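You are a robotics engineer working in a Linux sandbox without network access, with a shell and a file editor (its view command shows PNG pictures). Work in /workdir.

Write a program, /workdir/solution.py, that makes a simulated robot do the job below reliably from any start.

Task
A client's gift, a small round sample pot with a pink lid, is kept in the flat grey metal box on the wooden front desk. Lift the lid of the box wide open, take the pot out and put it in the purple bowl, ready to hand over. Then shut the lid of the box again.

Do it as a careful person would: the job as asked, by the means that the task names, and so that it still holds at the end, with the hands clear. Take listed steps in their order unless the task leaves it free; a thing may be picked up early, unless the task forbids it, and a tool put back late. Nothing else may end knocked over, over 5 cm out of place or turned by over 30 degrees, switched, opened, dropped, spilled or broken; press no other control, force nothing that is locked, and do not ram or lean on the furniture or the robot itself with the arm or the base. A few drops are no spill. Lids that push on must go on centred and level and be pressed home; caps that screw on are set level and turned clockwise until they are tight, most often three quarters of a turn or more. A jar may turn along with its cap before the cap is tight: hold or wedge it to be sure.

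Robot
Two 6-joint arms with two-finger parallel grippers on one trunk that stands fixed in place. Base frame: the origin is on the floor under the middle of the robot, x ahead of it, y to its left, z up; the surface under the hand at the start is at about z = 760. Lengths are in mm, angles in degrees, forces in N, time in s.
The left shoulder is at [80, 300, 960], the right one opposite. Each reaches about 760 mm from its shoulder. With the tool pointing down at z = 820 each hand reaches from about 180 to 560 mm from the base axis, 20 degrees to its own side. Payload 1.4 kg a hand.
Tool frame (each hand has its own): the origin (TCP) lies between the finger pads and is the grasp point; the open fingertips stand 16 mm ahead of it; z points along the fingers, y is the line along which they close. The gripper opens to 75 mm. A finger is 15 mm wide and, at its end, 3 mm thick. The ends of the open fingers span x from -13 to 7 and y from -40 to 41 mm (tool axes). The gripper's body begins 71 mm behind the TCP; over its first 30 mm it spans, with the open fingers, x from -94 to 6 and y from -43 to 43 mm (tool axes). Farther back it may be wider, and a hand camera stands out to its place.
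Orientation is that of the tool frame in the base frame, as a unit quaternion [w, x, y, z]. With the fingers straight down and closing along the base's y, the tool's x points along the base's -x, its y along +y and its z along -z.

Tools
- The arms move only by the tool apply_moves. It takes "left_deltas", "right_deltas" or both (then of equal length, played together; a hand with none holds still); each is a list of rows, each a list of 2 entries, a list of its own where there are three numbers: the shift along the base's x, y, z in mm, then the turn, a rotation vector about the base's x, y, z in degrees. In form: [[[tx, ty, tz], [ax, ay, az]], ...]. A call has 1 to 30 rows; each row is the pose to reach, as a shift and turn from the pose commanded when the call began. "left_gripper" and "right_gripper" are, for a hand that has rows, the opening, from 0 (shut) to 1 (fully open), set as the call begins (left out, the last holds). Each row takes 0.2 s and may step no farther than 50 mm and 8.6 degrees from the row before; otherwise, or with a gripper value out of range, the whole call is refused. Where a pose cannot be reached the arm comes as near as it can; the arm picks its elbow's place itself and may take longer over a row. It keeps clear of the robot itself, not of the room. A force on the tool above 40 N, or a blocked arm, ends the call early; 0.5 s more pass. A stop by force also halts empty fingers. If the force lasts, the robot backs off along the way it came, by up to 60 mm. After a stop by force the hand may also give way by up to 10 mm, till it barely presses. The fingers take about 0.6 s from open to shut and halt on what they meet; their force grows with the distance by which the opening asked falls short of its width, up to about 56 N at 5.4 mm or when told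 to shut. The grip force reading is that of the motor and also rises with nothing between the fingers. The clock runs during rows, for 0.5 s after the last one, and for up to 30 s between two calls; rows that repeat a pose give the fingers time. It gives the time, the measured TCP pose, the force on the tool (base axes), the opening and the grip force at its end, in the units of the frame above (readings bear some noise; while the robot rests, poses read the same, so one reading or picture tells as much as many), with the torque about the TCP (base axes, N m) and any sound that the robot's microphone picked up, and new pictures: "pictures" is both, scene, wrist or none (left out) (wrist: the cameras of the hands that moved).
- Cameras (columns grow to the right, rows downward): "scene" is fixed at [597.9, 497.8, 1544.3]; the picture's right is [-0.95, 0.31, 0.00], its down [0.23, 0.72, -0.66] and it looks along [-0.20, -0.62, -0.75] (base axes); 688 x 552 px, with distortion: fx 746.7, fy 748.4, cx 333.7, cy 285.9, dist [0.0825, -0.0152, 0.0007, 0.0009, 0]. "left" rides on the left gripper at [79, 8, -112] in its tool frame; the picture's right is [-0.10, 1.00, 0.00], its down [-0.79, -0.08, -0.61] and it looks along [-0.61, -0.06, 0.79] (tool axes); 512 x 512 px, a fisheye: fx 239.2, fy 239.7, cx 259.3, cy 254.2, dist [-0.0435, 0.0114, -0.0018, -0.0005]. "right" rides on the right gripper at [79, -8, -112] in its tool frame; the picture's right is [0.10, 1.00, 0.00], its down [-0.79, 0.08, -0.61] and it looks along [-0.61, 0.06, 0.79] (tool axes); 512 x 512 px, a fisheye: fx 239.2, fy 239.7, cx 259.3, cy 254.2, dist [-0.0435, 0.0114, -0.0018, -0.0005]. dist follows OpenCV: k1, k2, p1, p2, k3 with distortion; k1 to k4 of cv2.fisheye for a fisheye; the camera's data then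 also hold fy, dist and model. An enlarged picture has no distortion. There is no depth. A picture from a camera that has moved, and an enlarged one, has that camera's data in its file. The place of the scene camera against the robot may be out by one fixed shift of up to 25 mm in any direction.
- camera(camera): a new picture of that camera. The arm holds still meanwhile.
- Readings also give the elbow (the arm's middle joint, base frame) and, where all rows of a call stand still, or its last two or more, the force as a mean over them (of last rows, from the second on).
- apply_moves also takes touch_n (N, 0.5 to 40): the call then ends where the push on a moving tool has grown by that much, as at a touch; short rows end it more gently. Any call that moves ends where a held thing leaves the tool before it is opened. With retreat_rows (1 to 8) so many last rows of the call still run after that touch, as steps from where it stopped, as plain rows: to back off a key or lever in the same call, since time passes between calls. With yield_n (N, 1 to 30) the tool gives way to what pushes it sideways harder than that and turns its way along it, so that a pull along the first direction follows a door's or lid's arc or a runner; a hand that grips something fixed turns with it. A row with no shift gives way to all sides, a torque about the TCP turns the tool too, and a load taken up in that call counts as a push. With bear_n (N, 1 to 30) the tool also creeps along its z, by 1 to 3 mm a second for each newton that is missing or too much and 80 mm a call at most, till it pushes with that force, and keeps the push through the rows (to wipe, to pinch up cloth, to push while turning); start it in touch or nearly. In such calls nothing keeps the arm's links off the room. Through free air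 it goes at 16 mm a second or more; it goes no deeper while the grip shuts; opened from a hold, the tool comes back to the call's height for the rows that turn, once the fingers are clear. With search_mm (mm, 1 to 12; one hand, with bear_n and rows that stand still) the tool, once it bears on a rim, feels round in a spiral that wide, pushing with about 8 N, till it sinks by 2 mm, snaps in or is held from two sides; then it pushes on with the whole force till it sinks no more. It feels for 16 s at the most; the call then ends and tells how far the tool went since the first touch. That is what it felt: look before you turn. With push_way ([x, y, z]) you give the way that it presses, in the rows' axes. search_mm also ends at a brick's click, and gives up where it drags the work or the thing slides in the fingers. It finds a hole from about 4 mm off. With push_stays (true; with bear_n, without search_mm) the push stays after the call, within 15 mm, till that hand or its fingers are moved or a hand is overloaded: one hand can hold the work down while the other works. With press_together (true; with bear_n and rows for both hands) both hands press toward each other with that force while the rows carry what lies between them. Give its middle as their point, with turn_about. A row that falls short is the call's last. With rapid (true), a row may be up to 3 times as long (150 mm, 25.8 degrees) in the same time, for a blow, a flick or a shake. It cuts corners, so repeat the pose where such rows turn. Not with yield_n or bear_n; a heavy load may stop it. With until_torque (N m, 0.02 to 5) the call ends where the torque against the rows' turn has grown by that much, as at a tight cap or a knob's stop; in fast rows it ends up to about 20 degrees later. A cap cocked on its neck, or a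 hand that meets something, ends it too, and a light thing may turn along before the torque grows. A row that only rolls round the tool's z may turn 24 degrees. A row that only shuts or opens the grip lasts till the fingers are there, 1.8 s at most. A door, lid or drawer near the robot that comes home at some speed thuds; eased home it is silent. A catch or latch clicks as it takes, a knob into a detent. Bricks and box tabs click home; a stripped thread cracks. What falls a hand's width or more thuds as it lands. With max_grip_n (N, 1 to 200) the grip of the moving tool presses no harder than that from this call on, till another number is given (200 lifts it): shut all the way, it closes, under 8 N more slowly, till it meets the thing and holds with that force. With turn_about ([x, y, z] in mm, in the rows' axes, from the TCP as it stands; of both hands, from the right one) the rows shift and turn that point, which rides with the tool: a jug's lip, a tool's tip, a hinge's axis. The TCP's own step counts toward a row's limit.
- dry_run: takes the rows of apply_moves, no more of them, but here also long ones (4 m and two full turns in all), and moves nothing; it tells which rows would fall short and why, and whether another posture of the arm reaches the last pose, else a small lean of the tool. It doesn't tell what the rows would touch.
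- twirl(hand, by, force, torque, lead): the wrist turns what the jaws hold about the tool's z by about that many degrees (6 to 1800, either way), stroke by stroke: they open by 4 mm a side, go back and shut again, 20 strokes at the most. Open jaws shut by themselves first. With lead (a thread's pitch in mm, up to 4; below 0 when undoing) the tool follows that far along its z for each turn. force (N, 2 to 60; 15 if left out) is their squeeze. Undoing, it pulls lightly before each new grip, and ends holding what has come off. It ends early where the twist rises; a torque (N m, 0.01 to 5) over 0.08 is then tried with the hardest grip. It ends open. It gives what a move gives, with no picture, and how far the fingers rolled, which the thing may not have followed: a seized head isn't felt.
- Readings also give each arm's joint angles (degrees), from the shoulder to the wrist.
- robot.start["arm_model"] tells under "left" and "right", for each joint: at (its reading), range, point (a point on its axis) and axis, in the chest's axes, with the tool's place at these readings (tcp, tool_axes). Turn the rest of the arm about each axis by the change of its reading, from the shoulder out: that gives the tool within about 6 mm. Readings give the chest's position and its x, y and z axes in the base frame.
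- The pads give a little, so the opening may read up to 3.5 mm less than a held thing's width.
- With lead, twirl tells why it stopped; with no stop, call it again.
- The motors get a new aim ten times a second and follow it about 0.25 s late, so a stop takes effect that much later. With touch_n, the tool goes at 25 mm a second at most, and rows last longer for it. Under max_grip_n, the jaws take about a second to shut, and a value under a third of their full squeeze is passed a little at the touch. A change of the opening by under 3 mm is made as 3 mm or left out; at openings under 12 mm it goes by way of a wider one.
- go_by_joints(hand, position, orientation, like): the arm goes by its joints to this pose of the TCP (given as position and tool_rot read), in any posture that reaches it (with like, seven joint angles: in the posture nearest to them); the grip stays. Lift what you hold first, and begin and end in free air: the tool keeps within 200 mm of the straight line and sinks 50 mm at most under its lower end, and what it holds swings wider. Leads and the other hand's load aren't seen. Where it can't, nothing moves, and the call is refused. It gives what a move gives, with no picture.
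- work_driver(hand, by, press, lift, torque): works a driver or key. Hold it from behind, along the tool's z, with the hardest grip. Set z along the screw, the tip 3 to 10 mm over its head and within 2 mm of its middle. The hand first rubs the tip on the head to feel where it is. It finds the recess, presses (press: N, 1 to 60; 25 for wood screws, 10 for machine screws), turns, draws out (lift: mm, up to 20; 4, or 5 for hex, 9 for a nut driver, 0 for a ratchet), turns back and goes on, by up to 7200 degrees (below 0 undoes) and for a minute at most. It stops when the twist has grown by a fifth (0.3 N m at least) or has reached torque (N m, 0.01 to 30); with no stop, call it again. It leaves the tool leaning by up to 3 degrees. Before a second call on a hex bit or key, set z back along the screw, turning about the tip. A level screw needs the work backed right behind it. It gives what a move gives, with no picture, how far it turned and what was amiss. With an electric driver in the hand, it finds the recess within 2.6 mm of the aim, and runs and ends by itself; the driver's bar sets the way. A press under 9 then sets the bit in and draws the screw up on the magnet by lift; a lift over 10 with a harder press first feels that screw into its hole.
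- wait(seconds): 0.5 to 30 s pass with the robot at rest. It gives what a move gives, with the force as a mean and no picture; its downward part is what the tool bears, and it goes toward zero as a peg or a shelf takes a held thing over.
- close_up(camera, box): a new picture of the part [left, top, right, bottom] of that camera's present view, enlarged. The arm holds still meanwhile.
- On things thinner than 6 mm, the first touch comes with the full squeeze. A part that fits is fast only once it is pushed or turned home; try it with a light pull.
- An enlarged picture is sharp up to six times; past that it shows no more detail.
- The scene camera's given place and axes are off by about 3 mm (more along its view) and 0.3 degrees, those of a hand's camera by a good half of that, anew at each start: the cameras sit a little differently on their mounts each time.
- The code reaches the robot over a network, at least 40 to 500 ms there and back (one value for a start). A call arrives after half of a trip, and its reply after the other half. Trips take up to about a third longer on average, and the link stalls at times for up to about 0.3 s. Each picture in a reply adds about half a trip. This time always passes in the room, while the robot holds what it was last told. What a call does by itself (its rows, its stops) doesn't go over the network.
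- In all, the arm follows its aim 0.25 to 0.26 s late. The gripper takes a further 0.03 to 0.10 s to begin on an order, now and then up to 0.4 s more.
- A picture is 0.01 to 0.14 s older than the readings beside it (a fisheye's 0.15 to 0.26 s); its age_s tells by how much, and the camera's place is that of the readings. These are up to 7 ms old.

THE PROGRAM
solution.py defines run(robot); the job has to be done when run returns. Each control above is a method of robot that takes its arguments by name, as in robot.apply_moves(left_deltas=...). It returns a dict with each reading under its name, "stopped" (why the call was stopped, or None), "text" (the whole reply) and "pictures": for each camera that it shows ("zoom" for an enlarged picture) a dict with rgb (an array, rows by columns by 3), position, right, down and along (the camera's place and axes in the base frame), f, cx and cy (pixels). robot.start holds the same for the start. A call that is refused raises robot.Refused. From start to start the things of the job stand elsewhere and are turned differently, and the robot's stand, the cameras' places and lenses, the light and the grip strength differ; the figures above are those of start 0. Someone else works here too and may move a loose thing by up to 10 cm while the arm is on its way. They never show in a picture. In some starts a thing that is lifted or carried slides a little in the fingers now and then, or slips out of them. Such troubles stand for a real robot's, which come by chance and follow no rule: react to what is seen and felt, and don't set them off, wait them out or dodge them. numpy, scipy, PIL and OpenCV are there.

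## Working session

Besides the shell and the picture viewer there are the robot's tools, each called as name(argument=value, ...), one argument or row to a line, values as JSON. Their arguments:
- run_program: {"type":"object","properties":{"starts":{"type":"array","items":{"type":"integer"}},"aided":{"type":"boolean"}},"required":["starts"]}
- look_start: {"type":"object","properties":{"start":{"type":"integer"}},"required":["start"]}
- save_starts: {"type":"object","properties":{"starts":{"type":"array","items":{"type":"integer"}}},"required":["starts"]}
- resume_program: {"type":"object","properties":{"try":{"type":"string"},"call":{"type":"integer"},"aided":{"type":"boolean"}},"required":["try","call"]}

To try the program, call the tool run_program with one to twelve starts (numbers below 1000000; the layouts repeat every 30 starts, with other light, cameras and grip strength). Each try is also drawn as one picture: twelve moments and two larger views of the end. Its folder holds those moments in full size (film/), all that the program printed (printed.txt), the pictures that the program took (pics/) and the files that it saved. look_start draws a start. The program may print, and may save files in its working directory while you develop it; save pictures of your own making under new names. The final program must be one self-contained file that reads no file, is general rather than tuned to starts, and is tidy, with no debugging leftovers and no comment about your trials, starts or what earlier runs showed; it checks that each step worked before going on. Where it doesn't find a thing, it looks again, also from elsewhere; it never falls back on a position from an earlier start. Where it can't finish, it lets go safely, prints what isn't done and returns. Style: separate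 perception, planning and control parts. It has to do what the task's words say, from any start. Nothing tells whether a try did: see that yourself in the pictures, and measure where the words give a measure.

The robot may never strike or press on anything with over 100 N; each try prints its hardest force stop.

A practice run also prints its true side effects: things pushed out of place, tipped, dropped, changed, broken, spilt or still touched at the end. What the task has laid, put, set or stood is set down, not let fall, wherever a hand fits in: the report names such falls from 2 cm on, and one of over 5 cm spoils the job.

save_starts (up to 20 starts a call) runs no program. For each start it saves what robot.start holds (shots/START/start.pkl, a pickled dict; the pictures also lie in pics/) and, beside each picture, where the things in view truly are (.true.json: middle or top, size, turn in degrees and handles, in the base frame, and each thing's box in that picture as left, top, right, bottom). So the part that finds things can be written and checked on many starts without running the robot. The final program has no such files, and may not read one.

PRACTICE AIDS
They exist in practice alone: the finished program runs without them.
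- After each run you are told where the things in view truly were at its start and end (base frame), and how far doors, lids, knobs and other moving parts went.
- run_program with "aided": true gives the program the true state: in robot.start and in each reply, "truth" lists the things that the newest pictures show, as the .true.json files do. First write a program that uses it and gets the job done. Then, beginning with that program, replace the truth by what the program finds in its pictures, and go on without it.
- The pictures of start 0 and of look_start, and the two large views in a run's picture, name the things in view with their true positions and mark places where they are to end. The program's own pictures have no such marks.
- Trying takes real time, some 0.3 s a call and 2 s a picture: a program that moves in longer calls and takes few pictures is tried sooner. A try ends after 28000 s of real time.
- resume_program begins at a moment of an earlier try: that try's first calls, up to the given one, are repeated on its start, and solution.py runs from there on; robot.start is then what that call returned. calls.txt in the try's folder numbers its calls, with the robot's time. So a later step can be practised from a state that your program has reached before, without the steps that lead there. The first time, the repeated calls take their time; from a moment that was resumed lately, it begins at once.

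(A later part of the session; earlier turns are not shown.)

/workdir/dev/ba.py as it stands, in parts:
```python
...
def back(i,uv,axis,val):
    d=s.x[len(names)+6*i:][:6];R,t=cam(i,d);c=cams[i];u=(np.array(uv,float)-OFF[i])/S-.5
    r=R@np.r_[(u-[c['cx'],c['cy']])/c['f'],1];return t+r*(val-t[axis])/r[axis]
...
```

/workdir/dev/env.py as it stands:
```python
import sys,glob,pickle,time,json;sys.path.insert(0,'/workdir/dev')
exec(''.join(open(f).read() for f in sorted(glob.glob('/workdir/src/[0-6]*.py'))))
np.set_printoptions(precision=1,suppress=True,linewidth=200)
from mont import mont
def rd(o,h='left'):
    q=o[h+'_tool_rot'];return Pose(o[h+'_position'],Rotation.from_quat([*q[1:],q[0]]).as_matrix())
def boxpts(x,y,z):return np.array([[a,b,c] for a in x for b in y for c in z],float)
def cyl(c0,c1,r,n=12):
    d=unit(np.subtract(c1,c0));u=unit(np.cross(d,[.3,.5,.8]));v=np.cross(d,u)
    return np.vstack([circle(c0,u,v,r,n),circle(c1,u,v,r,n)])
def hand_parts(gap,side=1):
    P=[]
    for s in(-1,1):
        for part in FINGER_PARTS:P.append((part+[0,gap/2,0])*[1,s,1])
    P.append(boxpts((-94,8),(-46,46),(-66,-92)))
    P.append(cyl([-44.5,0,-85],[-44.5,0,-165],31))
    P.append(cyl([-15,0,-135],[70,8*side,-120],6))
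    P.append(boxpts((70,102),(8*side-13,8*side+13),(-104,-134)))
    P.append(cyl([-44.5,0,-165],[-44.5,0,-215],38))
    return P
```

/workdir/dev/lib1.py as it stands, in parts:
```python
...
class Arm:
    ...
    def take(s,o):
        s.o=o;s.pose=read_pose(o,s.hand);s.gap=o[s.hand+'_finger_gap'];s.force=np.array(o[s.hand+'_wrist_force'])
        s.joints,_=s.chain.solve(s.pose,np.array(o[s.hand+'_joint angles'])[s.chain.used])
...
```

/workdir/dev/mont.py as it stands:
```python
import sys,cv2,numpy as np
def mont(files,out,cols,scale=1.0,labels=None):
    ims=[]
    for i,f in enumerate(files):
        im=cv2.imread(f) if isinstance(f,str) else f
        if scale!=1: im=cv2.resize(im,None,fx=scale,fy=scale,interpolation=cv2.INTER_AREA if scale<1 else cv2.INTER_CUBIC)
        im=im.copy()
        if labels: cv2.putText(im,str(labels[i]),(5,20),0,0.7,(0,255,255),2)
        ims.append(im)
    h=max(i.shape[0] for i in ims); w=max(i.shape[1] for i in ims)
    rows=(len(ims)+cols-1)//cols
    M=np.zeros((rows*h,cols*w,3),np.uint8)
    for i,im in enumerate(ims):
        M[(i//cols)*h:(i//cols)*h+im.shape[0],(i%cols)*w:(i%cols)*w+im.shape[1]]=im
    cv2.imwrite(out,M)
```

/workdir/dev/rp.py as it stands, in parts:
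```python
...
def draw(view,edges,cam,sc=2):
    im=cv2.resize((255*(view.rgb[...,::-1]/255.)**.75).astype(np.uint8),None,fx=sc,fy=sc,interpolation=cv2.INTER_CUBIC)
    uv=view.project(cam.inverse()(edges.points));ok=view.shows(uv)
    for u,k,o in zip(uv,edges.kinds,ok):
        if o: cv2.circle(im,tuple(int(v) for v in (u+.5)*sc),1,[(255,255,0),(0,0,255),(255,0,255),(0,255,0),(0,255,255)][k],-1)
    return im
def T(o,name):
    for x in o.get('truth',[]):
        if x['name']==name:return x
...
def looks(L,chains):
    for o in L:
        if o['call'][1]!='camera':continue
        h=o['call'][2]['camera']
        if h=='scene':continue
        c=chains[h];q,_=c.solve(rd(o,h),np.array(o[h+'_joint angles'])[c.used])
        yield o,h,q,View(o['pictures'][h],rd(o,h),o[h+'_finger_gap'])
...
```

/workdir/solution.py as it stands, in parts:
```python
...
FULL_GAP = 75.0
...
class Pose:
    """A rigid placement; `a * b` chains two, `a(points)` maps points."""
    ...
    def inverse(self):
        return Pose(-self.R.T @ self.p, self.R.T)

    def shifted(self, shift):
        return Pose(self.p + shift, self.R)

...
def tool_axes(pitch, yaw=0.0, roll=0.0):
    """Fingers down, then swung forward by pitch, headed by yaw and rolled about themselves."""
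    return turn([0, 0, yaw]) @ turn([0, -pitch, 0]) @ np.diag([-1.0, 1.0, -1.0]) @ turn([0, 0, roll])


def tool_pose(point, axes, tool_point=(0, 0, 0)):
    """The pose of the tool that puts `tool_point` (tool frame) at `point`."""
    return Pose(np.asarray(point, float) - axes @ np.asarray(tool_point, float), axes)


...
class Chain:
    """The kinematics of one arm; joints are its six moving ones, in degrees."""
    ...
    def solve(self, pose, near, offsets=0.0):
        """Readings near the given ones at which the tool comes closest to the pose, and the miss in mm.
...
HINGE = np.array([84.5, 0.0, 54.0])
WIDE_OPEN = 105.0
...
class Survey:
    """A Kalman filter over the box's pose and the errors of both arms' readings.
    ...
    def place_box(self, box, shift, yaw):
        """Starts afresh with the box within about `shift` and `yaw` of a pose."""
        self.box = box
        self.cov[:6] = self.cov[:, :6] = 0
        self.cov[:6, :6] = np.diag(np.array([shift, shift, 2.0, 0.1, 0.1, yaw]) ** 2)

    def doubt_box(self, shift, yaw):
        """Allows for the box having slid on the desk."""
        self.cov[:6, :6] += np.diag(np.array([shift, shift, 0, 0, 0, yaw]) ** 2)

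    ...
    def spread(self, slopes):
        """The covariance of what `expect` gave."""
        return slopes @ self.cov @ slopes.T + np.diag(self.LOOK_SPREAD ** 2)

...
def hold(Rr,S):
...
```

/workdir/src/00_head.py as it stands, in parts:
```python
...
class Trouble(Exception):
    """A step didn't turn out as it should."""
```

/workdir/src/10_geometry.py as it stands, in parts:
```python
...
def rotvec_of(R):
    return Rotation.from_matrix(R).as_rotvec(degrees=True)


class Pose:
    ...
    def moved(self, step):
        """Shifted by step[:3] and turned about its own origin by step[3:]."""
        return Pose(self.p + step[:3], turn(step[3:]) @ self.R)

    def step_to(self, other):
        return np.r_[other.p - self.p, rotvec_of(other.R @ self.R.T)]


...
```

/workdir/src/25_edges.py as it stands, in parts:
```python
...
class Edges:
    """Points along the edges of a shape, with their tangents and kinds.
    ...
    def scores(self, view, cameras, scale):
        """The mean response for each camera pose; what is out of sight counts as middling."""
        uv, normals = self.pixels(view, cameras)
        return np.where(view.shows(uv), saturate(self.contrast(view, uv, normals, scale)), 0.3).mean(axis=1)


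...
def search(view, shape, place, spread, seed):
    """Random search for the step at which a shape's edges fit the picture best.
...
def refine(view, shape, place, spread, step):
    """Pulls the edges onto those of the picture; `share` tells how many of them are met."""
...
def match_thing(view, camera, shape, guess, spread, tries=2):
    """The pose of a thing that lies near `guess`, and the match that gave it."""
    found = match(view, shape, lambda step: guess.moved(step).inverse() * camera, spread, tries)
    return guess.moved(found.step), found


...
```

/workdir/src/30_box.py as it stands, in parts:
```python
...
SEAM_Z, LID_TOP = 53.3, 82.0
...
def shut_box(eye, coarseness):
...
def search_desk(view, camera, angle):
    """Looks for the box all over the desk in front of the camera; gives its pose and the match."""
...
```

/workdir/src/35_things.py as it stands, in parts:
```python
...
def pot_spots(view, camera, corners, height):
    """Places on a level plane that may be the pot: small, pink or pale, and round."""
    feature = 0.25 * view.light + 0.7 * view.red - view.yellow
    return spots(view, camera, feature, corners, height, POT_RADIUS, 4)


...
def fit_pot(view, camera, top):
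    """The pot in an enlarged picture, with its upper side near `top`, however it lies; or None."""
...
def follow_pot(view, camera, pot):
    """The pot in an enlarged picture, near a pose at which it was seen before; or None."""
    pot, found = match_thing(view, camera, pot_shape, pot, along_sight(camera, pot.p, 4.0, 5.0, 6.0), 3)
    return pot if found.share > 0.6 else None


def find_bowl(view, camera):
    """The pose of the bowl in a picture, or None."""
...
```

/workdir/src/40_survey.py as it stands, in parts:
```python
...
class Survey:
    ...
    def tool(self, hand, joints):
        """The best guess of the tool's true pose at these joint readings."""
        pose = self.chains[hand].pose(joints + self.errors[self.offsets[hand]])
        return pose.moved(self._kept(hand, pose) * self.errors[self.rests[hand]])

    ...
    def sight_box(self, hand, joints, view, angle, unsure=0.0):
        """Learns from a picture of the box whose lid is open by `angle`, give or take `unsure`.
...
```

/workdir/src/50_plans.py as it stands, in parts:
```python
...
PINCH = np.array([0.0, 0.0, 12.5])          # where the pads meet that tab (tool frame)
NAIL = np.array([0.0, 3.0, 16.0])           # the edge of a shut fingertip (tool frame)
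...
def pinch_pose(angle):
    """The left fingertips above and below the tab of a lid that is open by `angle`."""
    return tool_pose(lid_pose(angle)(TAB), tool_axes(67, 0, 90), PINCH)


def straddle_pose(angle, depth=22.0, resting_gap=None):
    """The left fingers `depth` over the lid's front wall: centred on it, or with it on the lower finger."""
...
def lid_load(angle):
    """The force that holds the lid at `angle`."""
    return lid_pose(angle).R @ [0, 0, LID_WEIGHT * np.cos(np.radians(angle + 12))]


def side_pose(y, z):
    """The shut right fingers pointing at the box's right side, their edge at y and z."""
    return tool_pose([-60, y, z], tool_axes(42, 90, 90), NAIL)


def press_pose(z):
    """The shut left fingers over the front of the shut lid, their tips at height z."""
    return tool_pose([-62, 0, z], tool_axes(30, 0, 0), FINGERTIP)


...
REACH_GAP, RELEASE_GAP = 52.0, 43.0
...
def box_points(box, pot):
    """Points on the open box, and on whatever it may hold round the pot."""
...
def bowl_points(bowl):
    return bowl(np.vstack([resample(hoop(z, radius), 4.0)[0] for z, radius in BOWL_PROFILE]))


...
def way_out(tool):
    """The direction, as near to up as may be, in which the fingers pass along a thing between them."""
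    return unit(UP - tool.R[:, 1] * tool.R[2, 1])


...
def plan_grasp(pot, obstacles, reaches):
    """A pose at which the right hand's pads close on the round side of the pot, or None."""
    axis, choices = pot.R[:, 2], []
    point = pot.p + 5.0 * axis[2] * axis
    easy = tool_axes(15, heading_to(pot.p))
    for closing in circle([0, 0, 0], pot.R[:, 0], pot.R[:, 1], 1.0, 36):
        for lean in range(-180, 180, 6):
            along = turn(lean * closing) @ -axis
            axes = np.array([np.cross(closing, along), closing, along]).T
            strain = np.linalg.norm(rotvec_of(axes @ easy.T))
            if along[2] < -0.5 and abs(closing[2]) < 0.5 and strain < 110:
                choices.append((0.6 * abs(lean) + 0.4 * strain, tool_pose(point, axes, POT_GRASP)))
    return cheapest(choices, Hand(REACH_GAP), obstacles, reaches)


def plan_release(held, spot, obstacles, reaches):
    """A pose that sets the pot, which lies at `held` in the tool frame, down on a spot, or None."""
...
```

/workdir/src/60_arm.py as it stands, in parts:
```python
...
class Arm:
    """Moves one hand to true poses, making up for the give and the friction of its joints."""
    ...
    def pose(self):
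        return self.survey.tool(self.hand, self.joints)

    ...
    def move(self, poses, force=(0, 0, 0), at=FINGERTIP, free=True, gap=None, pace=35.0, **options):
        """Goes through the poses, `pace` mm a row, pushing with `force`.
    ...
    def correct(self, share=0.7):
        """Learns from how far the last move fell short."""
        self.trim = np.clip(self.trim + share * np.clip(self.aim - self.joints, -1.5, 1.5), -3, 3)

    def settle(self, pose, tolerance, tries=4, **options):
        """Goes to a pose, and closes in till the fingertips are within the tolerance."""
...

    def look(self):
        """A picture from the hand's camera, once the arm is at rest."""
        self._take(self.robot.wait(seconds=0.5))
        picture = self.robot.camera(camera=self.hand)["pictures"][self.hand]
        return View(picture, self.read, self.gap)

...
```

```bash
cd /workdir && sed -i 's/range(-180, 180, 6)/range(-180, 180, 4)/' src/50_plans.py && sed -i 's/_take(/take(/g' src/60_arm.py && cat > src/70_job.py <<'E'


# ----------------------------------------------------------------------------
# Control: the job
# ----------------------------------------------------------------------------

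PARKED = {"left": Pose([380, 330, 1000], tool_axes(0)), "right": Pose([380, -300, 1000], tool_axes(10, 20))}
OVERVIEWS = (Pose([400, 110, 1040], tool_axes(20)), Pose([360, 200, 1020], tool_axes(32, -15)),
             Pose([360, 30, 1020], tool_axes(32, 10)))
FRONT_VIEW = tool_pose([-160, 60, 200], tool_axes(35))           # these in the box frame
ABOVE_BOX = tool_pose([-80, 120, 260], tool_axes(25))
INSIDE_VIEW = tool_pose([-10, 20, 170], tool_axes(20))
SIDE_VIEW = tool_pose([-60, -200, 190], tool_axes(25, 25))
CARRY_Z = DESK_Z + 105.0
POT_GRIP, LID_GRIP, FULL_GRIP = 15, 10, 200


class Job:
    """The steps of the job; each raises Trouble where a check fails, and may then be begun again."""

    def __init__(self, robot):
        self.survey = Survey({hand: Chain(robot.start, hand) for hand in PARKED})
        self.left, self.right = (Arm(robot, hand, self.survey) for hand in PARKED)
        self.angle = 0.0         # of the lid
        self.bowl = None

    @property
    def box(self):
        return self.survey.box

    # Looking for the box

    def sight(self, arm, unsure=0.0):
        """Looks at the box, to learn where it and the hand truly are."""
        view = arm.look()
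        angle = self.survey.sight_box(arm.hand, arm.joints, view, self.angle, unsure)
        if angle is None:
            raise Trouble("the box doesn't show where it was")
        self.angle = angle
        return view

    def close_in(self, arm, pose, tolerance, **options):
        """Goes to a pose in the box frame, till a look from there bears it out."""
        for _ in range(4):
            arm.settle(self.box * pose, tolerance, tries=3, **options)
            before = self.box.inverse()(arm.pose.p)
            self.sight(arm)
            if np.linalg.norm(self.box.inverse()(arm.pose.p) - before) < 3 * tolerance:
                return
        raise Trouble("the looks at the box don't agree")

    def find_box(self):
        """Finds the box afresh, shut or open."""
        arm = self.left
        for overview in OVERVIEWS:
            arm.move([overview], gap=FULL_GAP)
            view = arm.look()
            found = {angle: search_desk(view, arm.pose * view.mount, angle) for angle in (0.0, WIDE_OPEN)}
            self.angle = max(found, key=lambda angle: found[angle][1].score)
            self.survey.place_box(found[self.angle][0], 25, 6)
            try:
                return self.close_in(arm, FRONT_VIEW, 4)
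            except Trouble as trouble:
                print("Looking for the box:", trouble)
        raise Trouble("the box isn't to be seen")

    # Opening the lid

    def open_lid(self):
        self.find_box()
        if self.angle == 0:
            seat = self.brace_box()
            self.pinch_tab()
            self.release_catch(seat)
            self.prop_lid()
            self.swing_open()

    def bear_down(self, seat, down):
        """The right fingertip presses into the seam and down on the box; gives the inward force."""
        inward = 3.0 + 0.35 * down
        self.right.move([seat] * 2, force=self.box.R @ [0, inward, -down], at=NAIL, pace=8, free=False)
        return inward

    def brace_box(self):
        """Seats the right fingertip in the seam under the lid, to hold the light box down; gives its pose."""
        arm = self.right
        arm.move([PARKED["right"], self.box * side_pose(-165, 150)], gap=0, max_grip_n=FULL_GRIP)
        self.close_in(arm, side_pose(-150, 100), 3)
        self.close_in(arm, side_pose(-137, 72), 1.5)
        arm.settle(self.box * side_pose(-126, 65), 1, tries=5)
        for down in (0, 4):
            arm.move([self.box * side_pose(-124.5, 58)] * 2, force=self.box.R @ [0, 3.2, -down], at=NAIL,
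                     pace=8, free=False)
        return arm.rest()

    def pinch_tab(self):
        arm, pinch = self.left, pinch_pose(0)
        arm.move([self.box * pinch.shifted([-35, 0, 72])], gap=52, max_grip_n=FULL_GRIP)
        self.close_in(arm, pinch.shifted([-25, 0, -4]), 3)
        self.close_in(arm, pinch.shifted([-12, 0, 0]), 1.5)
        arm.settle(self.box * pinch.shifted([-9, 0, 0]), 1, gap=19)
        for ahead in (-4, 0, 1):
            arm.move([self.box * pinch.shifted([ahead, 0, 0])])
            arm.correct(0.4)
        arm.move([self.box * pinch.shifted([1, 0, 0])] * 3, gap=0)
        if not 5 < arm.gap < 14:
            raise Trouble("the fingers missed the lid's tab")

    def release_catch(self, seat):
        """Pulls the tab up, and bears down on the box, harder and harder till the catch lets go."""
        left, right = self.left, self.right
        pinched = left.rest()
        for pull in range(4, 30, 2):
            inward = self.bear_down(seat, max(6, pull - 2))
            left.move([pinched] * 2, force=self.box.R @ [-0.3 * pull, 3 - inward, pull], at=PINCH, pace=8, free=False)
            right.take(left.reply)
            box_rise = right.pose(NAIL)[2] - seat(NAIL)[2]
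            if left.gap < 3 or not -12 < box_rise < 4:
                left.move([pinched] * 2, pace=8, free=False)
                raise Trouble("a hand lost its hold at the catch")
            if left.pose(PINCH)[2] - pinched(PINCH)[2] > 12:
                return self.bear_down(seat, 5)
        raise Trouble("the catch doesn't let go")

    def prop_lid(self):
        """Lifts the lid a little, and lays it on the right finger, so that the left can take a deeper hold."""
        left, right = self.left, self.right
        for angle in (12, 18, 24):
            left.move([self.box * pinch_pose(angle)], force=self.box.R @ lid_load(angle), pace=12)
            left.correct()
        if left.gap < 3:
            raise Trouble("the tab slipped out of the fingers")
        right.move([self.box * side_pose(y, z) for y, z in ((-128, 60), (-130, 76), (-115, 70))], pace=12)
        right.settle(self.box * side_pose(-103, 60), 2, tries=3, pace=12)
        right.move([self.box * side_pose(-103, 62)], force=[0, 1, 2.5])
        left.move([left.pose] * 3, gap=40, force=self.box.R @ lid_load(24) / 2)
        right.settle(self.box * side_pose(-103, 66), 2, tries=3, force=[0, 2, 3.5])
        left.back_off(25, gap=FULL_GAP)
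        right.settle(self.box * side_pose(-103, 66), 2, tries=3, force=[0, 2, 3.5])
        self.angle = 22
        self.survey.doubt_box(2, 0.7)
        self.sight(left, unsure=12)
        if self.angle < 14:
            raise Trouble("the lid doesn't lie on the finger")

    def swing(self, angles, resting_gap=None):
        """Takes the lid, which the left hand holds or bears, through these angles."""
        for angle in angles:
            if self.left.move([self.box * straddle_pose(angle, resting_gap=resting_gap)],
                              force=self.box.R @ lid_load(angle), pace=12):
                self.left.correct()
            if self.left.gap < 3:
                raise Trouble("the lid slipped out of the fingers")
            self.angle = angle

    def swing_open(self):
        left, right = self.left, self.right
        left.settle(self.box * straddle_pose(self.angle, depth=-5), 3, tries=3, pace=10)
        left.settle(self.box * straddle_pose(self.angle), 2, tries=3, pace=10)
        left.move([self.box * straddle_pose(self.angle + 1)] * 2, gap=38)
        left.move([self.box * straddle_pose(self.angle + 2)] * 6, gap=0, max_grip_n=LID_GRIP,
                  force=self.box.R @ lid_load(self.angle))
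        self.swing((32, 40))
        right.move([self.box * side_pose(-103, 66), self.box * side_pose(-150, 105), self.box * SIDE_VIEW])
        self.swing((48, 56, 64, 72, 80, 88, 96, 103))
        left.move([left.pose] * 3, gap=30)
        left.back_off(70)
        self.angle = WIDE_OPEN
        self.survey.doubt_box(3, 1)
        left.move([self.box * ABOVE_BOX, self.box * FRONT_VIEW], gap=FULL_GAP)
        self.sight(left)

    # Moving the pot

    def move_pot(self):
        self.left.move([self.box * INSIDE_VIEW])
        view = self.sight(self.left)
        pot = self.spot_pot(self.left, view, self.box([[-90, -130, 0], [90, 130, 0]]), DESK_Z + 50)
        self.left.move([self.box * ABOVE_BOX, PARKED["left"]])
        if pot is None:
            raise Trouble("the pot isn't to be seen")
        self.right.move([self.box * SIDE_VIEW], gap=REACH_GAP)
        view = self.sight(self.right)
        self.bowl = find_bowl(view, self.right.pose * view.mount)
        if self.bowl is None:
            raise Trouble("the bowl isn't to be seen")
        held = self.pick(pot)
        self.place(held)

    def spot_pot(self, arm, view, corners, height):
        for top in pot_spots(view, arm.pose * view.mount, corners, height):
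            zoom = arm.zoom(view, top, 45)
            pot = fit_pot(zoom, arm.pose * zoom.mount, top)
            if pot is not None:
                return pot
        return None

    def obstacles(self, pot):
        return np.vstack([box_points(self.box, pot), bowl_points(self.bowl)])

    def pick(self, pot):
        """Takes the pot with the right hand and lifts it; gives its pose in the tool frame."""
        arm = self.right
        grasp = plan_grasp(pot, self.obstacles(pot), arm.reaches)
        if grasp is None:
            raise Trouble("the hand can't get at the pot")
        arm.move([grasp.shifted(100 * way_out(grasp))], gap=REACH_GAP)
        for height in (70, 35):
            arm.settle(grasp.shifted(height * way_out(grasp)), 2, tries=3)
            view = self.sight(arm)
            zoom = arm.zoom(view, pot.p, 45)
            seen = follow_pot(zoom, arm.pose * zoom.mount, pot)
            if seen is None:
                raise Trouble("the pot isn't where it was")
            grasp, pot = grasp.shifted(seen.p - pot.p), seen
        arm.settle(grasp.shifted(15 * way_out(grasp)), 1.5, tries=3, pace=12)
        arm.settle(grasp, 1.5, tries=3, pace=8)
        arm.move([grasp] * 7, gap=0, max_grip_n=POT_GRIP)
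        held = arm.pose.inverse() * pot
        held.p[1] = 0
        self.check_grip()
        arm.move([grasp.shifted(25 * way_out(grasp))], pace=8)
        arm.move([grasp.shifted((CARRY_Z - pot.p[2]) * UP)], pace=15)
        self.check_grip()
        return held

    def check_grip(self):
        if not 25 < self.right.gap < 36:
            raise Trouble("the pot isn't in the fingers")

    def place(self, held):
        arm = self.right
        for _ in range(4):
            release = plan_release(held, self.bowl([0, 0, BOWL_FLOOR + 2]), bowl_points(self.bowl), arm.reaches)
            if release is None:
                raise Trouble("the hand can't get into the bowl")
            arm.settle(release.shifted((CARRY_Z - release(held.p)[2]) * UP), 3, tries=3, pace=25)
            self.check_grip()
            view, before = arm.look(), self.bowl
            self.bowl = find_bowl(view, arm.pose * view.mount)
            if self.bowl is None:
                raise Trouble("the bowl isn't to be seen")
            if np.linalg.norm(self.bowl.p - before.p) < 4:
                break
        release = release.shifted(self.bowl.p - before.p)
        arm.settle(release.shifted(25 * UP), 2, tries=3, pace=15)
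        arm.settle(release, 2, tries=2, pace=8)
        self.check_grip()
        arm.move([release] * 4, gap=RELEASE_GAP)
        arm.move([release.shifted(30 * UP), release.shifted(90 * UP)], pace=15)
        arm.move([release.shifted(90 * UP)], gap=FULL_GAP)
        view = arm.look()
        pot = self.spot_pot(arm, view, self.bowl([[-60, -60, 0], [60, 60, 0]]), self.bowl.p[2] + 23)
        arm.move([release.shifted(160 * UP), PARKED["right"]])

    # Shutting the lid

    def shut_lid(self):
        arm = self.left
        arm.move([self.box * ABOVE_BOX, self.box * FRONT_VIEW])
        self.sight(arm)
        arm.move([self.box * ABOVE_BOX], gap=36)
        self.close_in(arm, straddle_pose(WIDE_OPEN, depth=-55), 3)
        arm.settle(self.box * straddle_pose(WIDE_OPEN, depth=-15), 2, tries=3)
        arm.settle(self.box * straddle_pose(WIDE_OPEN, depth=20), 2, tries=3, pace=12)
        arm.move([self.box * straddle_pose(WIDE_OPEN, depth=20)] * 6, gap=0, max_grip_n=LID_GRIP)
        self.swing((97, 88, 80, 72, 64, 56))
        arm.move([self.box * straddle_pose(52, resting_gap=40)] * 3, gap=40, force=self.box.R @ lid_load(52))
        self.swing((46, 38, 30, 24), resting_gap=40)
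        self.survey.doubt_box(3, 1)
        self.sight(arm, unsure=8)
        self.swing((17, 11), resting_gap=40)
        self.lay_lid_down()
        self.press_lid()
        arm.move([self.box * FRONT_VIEW], gap=FULL_GAP)
        self.sight(arm)
        arm.move([PARKED["left"]])

    def lay_lid_down(self):
        """Draws the lower finger out from under the lid's edge, lowering the lid by its tab."""
        arm, load = self.left, self.box.R @ lid_load(4)
        arm.settle(self.box * straddle_pose(4, 14, 40), 1.5, force=load, pace=8)
        arm.settle(self.box * straddle_pose(4, 3, 40), 1.5, tries=3, force=load, pace=5)
        arm.move([self.box * straddle_pose(4, 3, 40).shifted([0, 0, -12])], force=load / 2, pace=4)
        arm.move([self.box * straddle_pose(4, -25, 40).shifted([0, 0, -12])], pace=10)
        self.angle = 0
        self.survey.doubt_box(3, 1)
        self.sight(arm)

    def press_lid(self):
        """Presses the lid home on its catch."""
        arm = self.left
        arm.move([self.box * pinch_pose(0).shifted([-35, 0, 72]), self.box * press_pose(115)], gap=0,
                 max_grip_n=FULL_GRIP)
        arm.settle(self.box * press_pose(95), 2, tries=3)
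        arm.move([self.box * press_pose(LID_TOP + 2)] * 2, force=[0, 0, -3], pace=8, free=False)
        touch = arm.rest()
        for push in (8, 14, 20, 26, 32):
            arm.move([touch] * 2, force=[0, 0, -push], pace=8, free=False)
            if arm.reply.get("heard"):
                break
        arm.move([touch, self.box * press_pose(130)], pace=15)


def run(robot):
    job = Job(robot)
    job.open_lid()
    job.move_pot()
    job.shut_lid()
E
python3 - <<'E'
p='/workdir/src/60_arm.py';s=open(p).read()
s=s.replace('''    def look(self):''','''    def rest(self):
        """The pose at which the hand has come to rest against something, as a base for pushes of known force."""
        self.trim = np.zeros(6)
        return self.pose

    def back_off(self, distance, **options):
        """Draws the fingers straight back."""
        self.move([self.pose.shifted(-distance * self.pose.R[:, 2])] * 2, pace=15, **options)

    def look(self):''')
open(p,'w').write(s)
E
cat > dev/wrap.py <<'E'


# ---- dev logging ----
import pickle,time,traceback
np.set_printoptions(precision=1,suppress=True,linewidth=200)
LOG=[];NOTES=[];G={}
OUT=open('dev.txt','w')
def say(*a):print(*a,file=OUT);OUT.flush()
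class Spy:
    def __init__(s,robot):s.r=robot;s.start=robot.start;s.last=robot.start;s.Refused=robot.Refused;s.n=0;s.tag=''
    def __getattr__(s,k):
        f=getattr(s.r,k)
        def g(**a):
            o=f(**a);s.n+=1
            s.last=dict(s.last,**o);s.last.pop('heard',None)
            if 'heard' in o:s.last['heard']=o['heard'];say('   HEARD',s.n,o['heard'])
            s.last['call']=(s.n,k,{x:y for x,y in a.items() if 'deltas' not in x});s.last['tag']=s.tag
            j=G.get('job')
            if j:s.last['est']={'left':(j.left.pose.p,j.left.pose.R),'right':(j.right.pose.p,j.right.pose.R),'box':(j.box.p,j.box.R),'angle':j.angle}
            LOG.append(s.last)
            if o.get('stopped'):say('   STOP',s.n,o['stopped'][:70])
            return o
        return g
def truth(name):
    for x in G['robot'].last.get('truth',[]):
        if x['name']==name:return x
def off():
    t=truth('cash box lid')
    return G['job'].box(HINGE)-t['pivot'] if t else np.zeros(3)
def state():
    t=truth('cash box lid');p=truth('sample pot of cream');b=truth('mask bowl');j=G['job'];r=G['robot']
    return 't=%.0f'%r.last['clock']+(' lid %s piv %s off %s'%(t['now'],t['pivot'],off()) if t else '')+(' pot %s tilt %s'%(p['centre'],p['tilt']) if p else '')+(' bowl %s'%b['centre'] if b else '')+' gaps %s %s'%(j.left.gap,j.right.gap)
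def wrap_method(name):
    f=getattr(Job,name)
    def g(self,*a,**k):
        G['job']=self;r=G['robot'];old=r.tag;r.tag=name
        try:o=f(self,*a,**k)
        except Exception as e:say('%4d %s FAILED %r'%(r.n,name,e),state());raise
        finally:r.tag=old
        say('%4d %s'%(r.n,name),state());return o
    setattr(Job,name,g)
for _n in 'find_box brace_box pinch_tab release_catch prop_lid swing swing_open pick place lay_lid_down press_lid shut_lid withdraw find_pot'.split():
    if hasattr(Job,_n):wrap_method(_n)
_learn=Survey.learn
def learn(self,slopes,step,left):
    C=self.spread(slopes);say('%4d   look'%G['robot'].n,step,'maha %.1f'%np.sqrt(step@np.linalg.solve(C,step)),'share %.2f'%G.get('share',0));_learn(self,slopes,step,left)
Survey.learn=learn
_match=match
def match(*a,**k):
    m=_match(*a,**k);G['share']=m.share;return m
def wrap_thing(fn,name,dz):
    f=globals()[fn]
    def g(*a,**k):
        t0=time.process_time();o=f(*a,**k);t=truth(name);P=o[0] if isinstance(o,tuple) else o
        say('%4d   %s'%(G['robot'].n,fn),None if P is None else (P.p-off()-t['centre']+[0,0,dz] if t else P.p),'' if P is None else P.R[:,2]*10,'share %.2f cpu %.1f'%(G.get('share',0),time.process_time()-t0));return o
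    globals()[fn]=g
for _a in (('fit_pot','sample pot of cream',0),('follow_pot','sample pot of cream',0),('find_bowl','mask bowl',28),('follow_bowl','mask bowl',28)):
    if _a[0] in globals():wrap_thing(*_a)
_bear=Job.bear_down
def bear(self,seat,down):
    o=_bear(self,seat,down);I=self.box.inverse();say('       bear',down,I(self.right.pose(NAIL))[1:],'left',I(self.left.pose(PINCH)),self.left.gap);return o
Job.bear_down=bear
_run=run
def run(robot):
    G['robot']=robot=Spy(robot)
    try:_run(robot)
    except Exception:
        say(traceback.format_exc()[-700:]);print('EXC')
    finally:pickle.dump(LOG,open('log.pkl','wb'))
E
cat > dev/mk.sh <<'E'
#!/bin/bash
# dev/mk.sh [extra]: sources + logging (+ an experiment) -> solution.py;  dev/mk.sh final: sources only
cd /workdir
if [ "$1" = final ]; then cat src/[0-9]*.py > solution.py; else cat src/[0-9]*.py ${1:+dev/$1.py} dev/wrap.py > solution.py; fi
python3 -m py_compile solution.py && echo ok
E
dev/mk.sh
```

```text
ok
```

run_program(
  starts=[1],
  aided=true,
)

```text
start 1: the program ran to its end; ended at 36 s after 21 calls; force stops 0; side effects: none; picture: runs/020_start1/film.png
truly, at the start (base frame, mm): cash box lid middle [528.0, 121.0, 836.0], turned to -0.0 degrees (shut 0.0, open 105.0); mask bowl middle [447.0, -90.0, 788.0], turned 142.0 degrees; gift card middle [420.0, -310.0, 760.0], turned -100.0 degrees; body tape measure middle [416.0, 350.0, 768.0], turned -180.0 degrees; tube of hand cream middle [520.0, 350.0, 825.0], turned -100.0 degrees; cash box middle [530.0, 121.0, 786.0], turned -90.0 degrees; receipt printer feed button middle [649.0, -325.0, 891.0], slid to -0.0 (shut 0.0, open 2.0); card reader middle [534.0, 88.0, 804.0], turned 180.0 degrees; dust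 cloth middle [462.0, 548.0, 763.0], its own corners [[372.0, 660.0, 763.0], [349.0, 464.0, 764.0], [546.0, 440.0, 764.0], [569.0, 636.0, 764.0]], 100% lying open; receipt printer middle [720.0, -280.0, 824.0], turned -90.0 degrees; front desk left top drawer middle [490.0, 490.0, 621.0], slid to 0.0 (shut 0.0, open 343.0); aroma diffuser power switch middle [625.0, -546.0, 786.0], turned to -7.0 degrees (shut -7.0, open 7.0); receipt printer paper lid middle [745.0, -280.0, 879.0], turned to -0.0 degrees (shut 0.0, open 95.0); aroma diffuser lid middle [703.0, -520.0, 879.0], turned to -0.0 degrees (shut 0.0, open 100.0); aroma diffuser middle [696.0, -520.0, 815.0], turned -90.0 degrees; tissue box middle [770.0, 320.0, 796.0], turned -88.0 degrees
truly, at the end (base frame, mm): cash box lid middle [528.0, 121.0, 836.0], turned to -0.0 degrees (shut 0.0, open 105.0); mask bowl middle [447.0, -90.0, 788.0], turned 142.0 degrees; gift card middle [420.0, -310.0, 760.0], turned -100.0 degrees; body tape measure middle [416.0, 350.0, 768.0], turned -180.0 degrees; card reader middle [534.0, 88.0, 804.0], turned 180.0 degrees; cash box middle [530.0, 121.0, 786.0], turned -90.0 degrees; tube of hand cream middle [520.0, 350.0, 825.0], turned -100.0 degrees; front desk right top drawer middle [490.0, -450.0, 621.0], slid to 0.0 (shut 0.0, open 343.0); receipt printer middle [720.0, -280.0, 824.0], turned -90.0 degrees; aroma diffuser power switch middle [625.0, -546.0, 786.0], turned to -7.0 degrees (shut -7.0, open 7.0); receipt printer paper lid middle [745.0, -280.0, 879.0], turned to -0.0 degrees (shut 0.0, open 95.0); aroma diffuser lid middle [703.0, -520.0, 879.0], turned to -0.0 degrees (shut 0.0, open 100.0); aroma diffuser middle [696.0, -520.0, 815.0], turned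 -90.0 degrees; dust cloth middle [462.0, 548.0, 763.0], its own corners [[372.0, 660.0, 763.0], [349.0, 464.0, 764.0], [546.0, 440.0, 764.0], [569.0, 636.0, 764.0]], 100% lying open
truly, parts that move: cash box lid turns from 0 (shut) to 105 (open) degrees: -0 at the start, -0 to -0 on the way, -0 at the end; receipt printer feed button slides from 0 (shut) to 2 (open) mm: -0 at the start, -0 to -0 on the way, -0 at the end; front desk left top drawer slides from 0 (shut) to 343 (open) mm: 0 at the start, 0 to 0 on the way, 0 at the end; aroma diffuser power switch turns from -7 (shut) to 7 (open) degrees: -7 at the start, -7 to -7 on the way, -7 at the end; receipt printer paper lid turns from 0 (shut) to 95 (open) degrees: -0 at the start, -0 to -0 on the way, -0 at the end; aroma diffuser lid turns from 0 (shut) to 100 (open) degrees: -0 at the start, -0 to -0 on the way, -0 at the end; front desk right top drawer slides from 0 (shut) to 343 (open) mm: 0 at the start, 0 to 0 on the way, 0 at the end
Looking for the box: the box doesn't show where it was
Looking for the box: the box doesn't show where it was
Looking for the box: the box doesn't show where it was
EXC
```

```bash
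cd /workdir && cat runs/020_start1/dev.txt; ls runs/020_start1 runs/020_start1/pics
```

```text
   6   look [31.8 16.1 -9.1 -1.8  3.  -2.4] maha 2.3 share 0.56
  21 find_box FAILED Trouble("the box isn't to be seen") t=36 lid -0.0 piv [616.0, 121.0, 814.0] off [-35.   -7.2   0. ] bowl [447.0, -90.0, 788.0] gaps 75.1 75.1
Traceback (most recent call last):
  File "solution.py", line 1338, in run
    try:_run(robot)
        ~~~~^^^^^^^
  File "solution.py", line 1270, in run
    job.open_lid()
    ~~~~~~~~~~~~^^
  File "solution.py", line 1033, in open_lid
    self.find_box()
    ~~~~~~~~~~~~~^^
  File "solution.py", line 1309, in g
    try:o=f(self,*a,**k)
          ~^^^^^^^^^^^^^
  File "solution.py", line 1028, in find_box
    raise Trouble("the box isn't to be seen")
<run_path>.Trouble: the box isn't to be seen

runs/020_start1:
calls.txt
dev.txt
film
film.png
log.pkl
pics
printed.txt
solution.py

runs/020_start1/pics:
000_left.json
000_left.png
000_right.json
000_right.png
000_scene.json
000_scene.png
003_left.json
003_left.png
007_left.json
007_left.png
010_left.json
010_left.png
014_left.json
014_left.png
018_left.json
018_left.png
021_left.json
021_left.png
026_left.json
026_left.png
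```

```bash
cd /workdir && sed -i "s#src/\[0-6\]\*.py#src/[0-9]*.py#" dev/env.py && cat > dev/q.py <<'E'
from rp import *
L,st=load('020');S=Survey({h:Chain(st,h) for h in('left','right')});ims=[];lab=[]
true=Pose(np.array(T(L[0],'cash box lid')['pivot'])-HINGE)
for o,h,q,v in looks(L,S.chains):
    cam=S.tool(h,q)*v.mount
    for a in (0,105):
        b,m=search_desk(v,cam,a);print(o['call'][0],a,b.p-true.p,rotvec_of(b.R)[2].round(1),'%.2f %.3f'%(m.share,m.score))
    b,m=match_thing(v,cam,shut_box,true,np.diag(np.array([15,15,15,3,3,3])**2),4);print('   near truth',true.step_to(b),'%.2f %.3f'%(m.share,m.score))
    c=b.inverse()*cam;ims.append(draw(v,shut_box(c.p,1),c)[:640,150:900]);lab.append(o['call'][0])
mont(ims[:6],'/workdir/dev/m1.png',3,.7,lab)
E
python3 dev/q.py
```

```text
3 0 [-4.2 -5.9  0. ] -2.8 0.51 0.394
3 105 [ 0.8 -4.7  0. ] -1.7 0.56 0.400
   near truth [  2.7  -7.2 -11.1   2.7  -8.7   1. ] 0.56 0.390
6 0 [-7.5 -2.5  0. ] -1.7 0.80 0.511
6 105 [ 5.3 -3.4  0. ] -2.3 0.58 0.353
   near truth [-7.5 -2.4 -2.8  0.8  1.1 -1.6] 0.80 0.511
9 0 [-8.9 -4.7  0. ] -1.9 0.82 0.529
9 105 [ 3.3 -5.5  0. ] -2.4 0.52 0.332
   near truth [-8.8 -4.6 -4.5  0.8  1.4 -1.8] 0.82 0.530
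12 0 [-14.3  -2.1   0. ] -1.1 0.58 0.410
12 105 [ 4.8 -4.9  0. ] -2.8 0.60 0.390
   near truth [-11.3  -1.8  -2.7   1.4 -10.6  -0.9] 0.63 0.434
15 0 [-8.9 -4.8  0. ] -2.0 0.83 0.526
15 105 [ 3.4 -5.8  0. ] -2.6 0.52 0.331
   near truth [-8.9 -4.8 -4.5  0.7  1.4 -2. ] 0.83 0.526
18 0 [-5.  -1.7  0. ] -6.7 0.51 0.369
18 105 [-184.8    5.6    0. ] -4.6 0.56 0.352
   near truth [ -2.3  -3.1  -8.5   0.5 -12.7  -1.6] 0.65 0.432
21 0 [-8.5 -2.7  0. ] -1.9 0.81 0.510
21 105 [ 4.5 -3.7  0. ] -2.5 0.53 0.326
   near truth [-8.5 -2.6 -4.4  0.7  1.4 -1.8] 0.81 0.510
```

View /workdir/dev/m1.png

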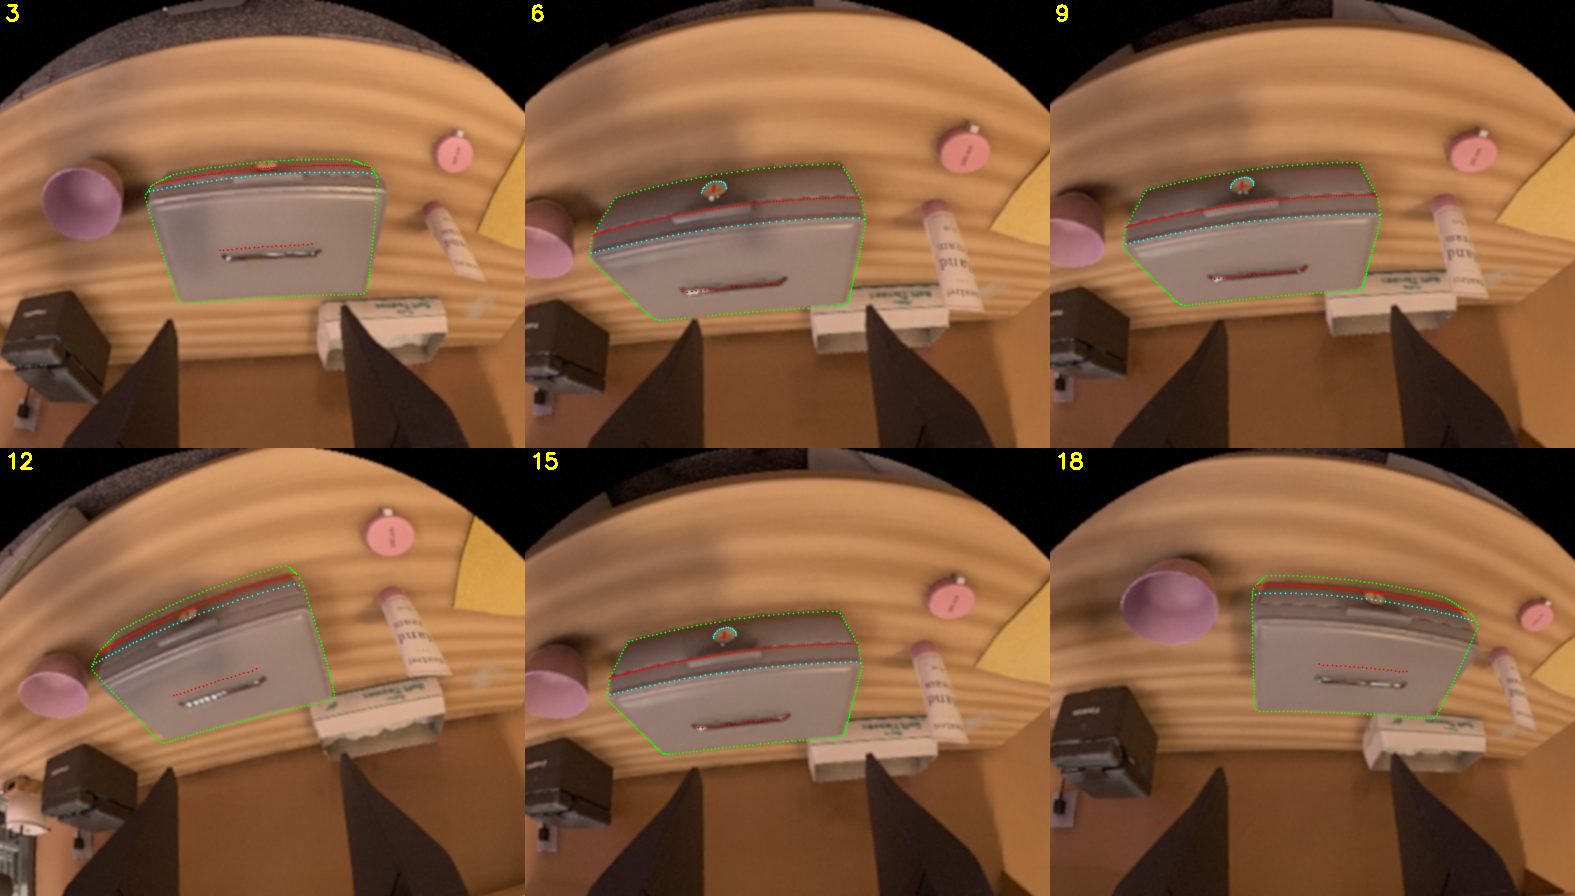

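```bash
cd /workdir && cat > dev/q.py <<'E'
from rp import *
L,st=load('020');S=Survey({h:Chain(st,h) for h in('left','right')});ims=[];lab=[]
true=Pose(np.array(T(L[0],'cash box lid')['pivot'])-HINGE).moved(np.array([-8,-4,-4,.7,1.3,-1.8]))
for o,h,q,v in looks(L,S.chains):
    if o['call'][0] not in(3,12,18):continue
    cam=S.tool(h,q)*v.mount;C=np.diag(np.array([8,8,8,2,2,2])**2);pl=lambda s:true.moved(s).inverse()*cam
    m=refine(v,shut_box,pl,C,np.zeros(6));print(m.step,'%.2f %.3f'%(m.share,m.score))
    for sc in(5,4,3,2,1.4):print('   ',sc,shut_box(pl(m.step).p,1.8).scores(v,[pl(m.step),pl(np.array([8,0,-6,2,-10,2]))],sc)*100)
    for seed in range(4):
        s=search(v,shut_box,pl,C,seed);k=refine(v,shut_box,pl,C,s);print('      ',s,k.step,'%.2f %.3f'%(k.share,k.score))
    c=pl(m.step);ims.append(draw(v,shut_box(c.p,1),c,4)[350:950,600:1600]);lab.append(o['call'][0])
    ims.append(draw(v,Edges(),c,4)[350:950,600:1600] if 0 else cv2.resize(v.rgb[...,::-1],None,fx=4,fy=4,interpolation=cv2.INTER_CUBIC)[350:950,600:1600]);lab.append('')
mont(ims[:4],'/workdir/dev/m1.png',2,.75,lab)
E
python3 dev/q.py
```

```text
[ 0.5 -0.5  3.2 -0.6  0.  -0.2] 0.73 0.489
    5 [56.3 68.5]
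    4 [53.9 64.2]
    3 [50.7 59.9]
    2 [50.8 48. ]
    1.4 [49.3 39.4]
       [-1.2 -1.7 -2.1  0.1 -6.   0.9] [-0.4 -0.8  2.2 -2.3 -6.3 -2.2] 0.53 0.395
       [-1.3 -2.8 -2.2  0.  -5.8  0.6] [-1.  -0.9  2.8 -2.5 -6.  -2.4] 0.54 0.393
       [-0.4 -0.4 -2.6  0.5 -6.3  1.2] [ 1.4 -0.9  0.7 -1.8 -6.6 -1.7] 0.51 0.381
       [-1.3 -2.2 -2.  -0.2 -5.8  0.7] [-0.7 -0.8  2.4 -2.4 -6.2 -2.3] 0.52 0.395
[ 0.6  1.5  2.8  0.2 -0.8  0.1] 0.74 0.477
    5 [49.4 63.5]
    4 [48.8 51.4]
    3 [48.6 46.6]
    2 [49.8 39.2]
    1.4 [47.8 34.9]
       [-5.6  1.  -4.4 -0.1 -7.3  1.3] [-11.7   2.    7.1   0.3  -9.2   0.7] 0.52 0.395
       [-9.1  1.7  0.7  1.6 -7.3  2.2] [-12.5   2.    7.7   0.3  -9.    0.7] 0.51 0.393
       [-5.9  0.7 -2.4  0.5 -7.9  1.5] [-11.7   2.    7.1   0.3  -9.2   0.7] 0.51 0.395
       [-9.2  0.  -0.8  0.1 -6.6  1.5] [-12.6   1.9   7.8   0.2  -8.9   0.6] 0.52 0.391
[ 0.8  0.9  3.2 -0.6  0.2 -0.3] 0.70 0.477
    5 [51.9 64. ]
    4 [50.3 52.4]
    3 [49.4 40.5]
    2 [50.8 34.4]
    1.4 [48.1 29.8]
       [-2.7  3.3 -4.7 -0.3 -8.3 -0.1] [-11.8   1.1   7.   -1.2  -8.4  -0.3] 0.54 0.381
       [-5.8 -0.1 -2.  -1.6 -7.7 -0.9] [-11.4   1.    6.7  -1.2  -8.4  -0.3] 0.54 0.382
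       [-5.   1.4 -2.5 -0.7 -8.1 -0.5] [-11.5   1.    6.8  -1.2  -8.4  -0.3] 0.54 0.382
       [-5.   0.5 -2.2 -1.6 -8.1 -0.8] [-11.6   1.    6.8  -1.2  -8.4  -0.3] 0.54 0.382
```

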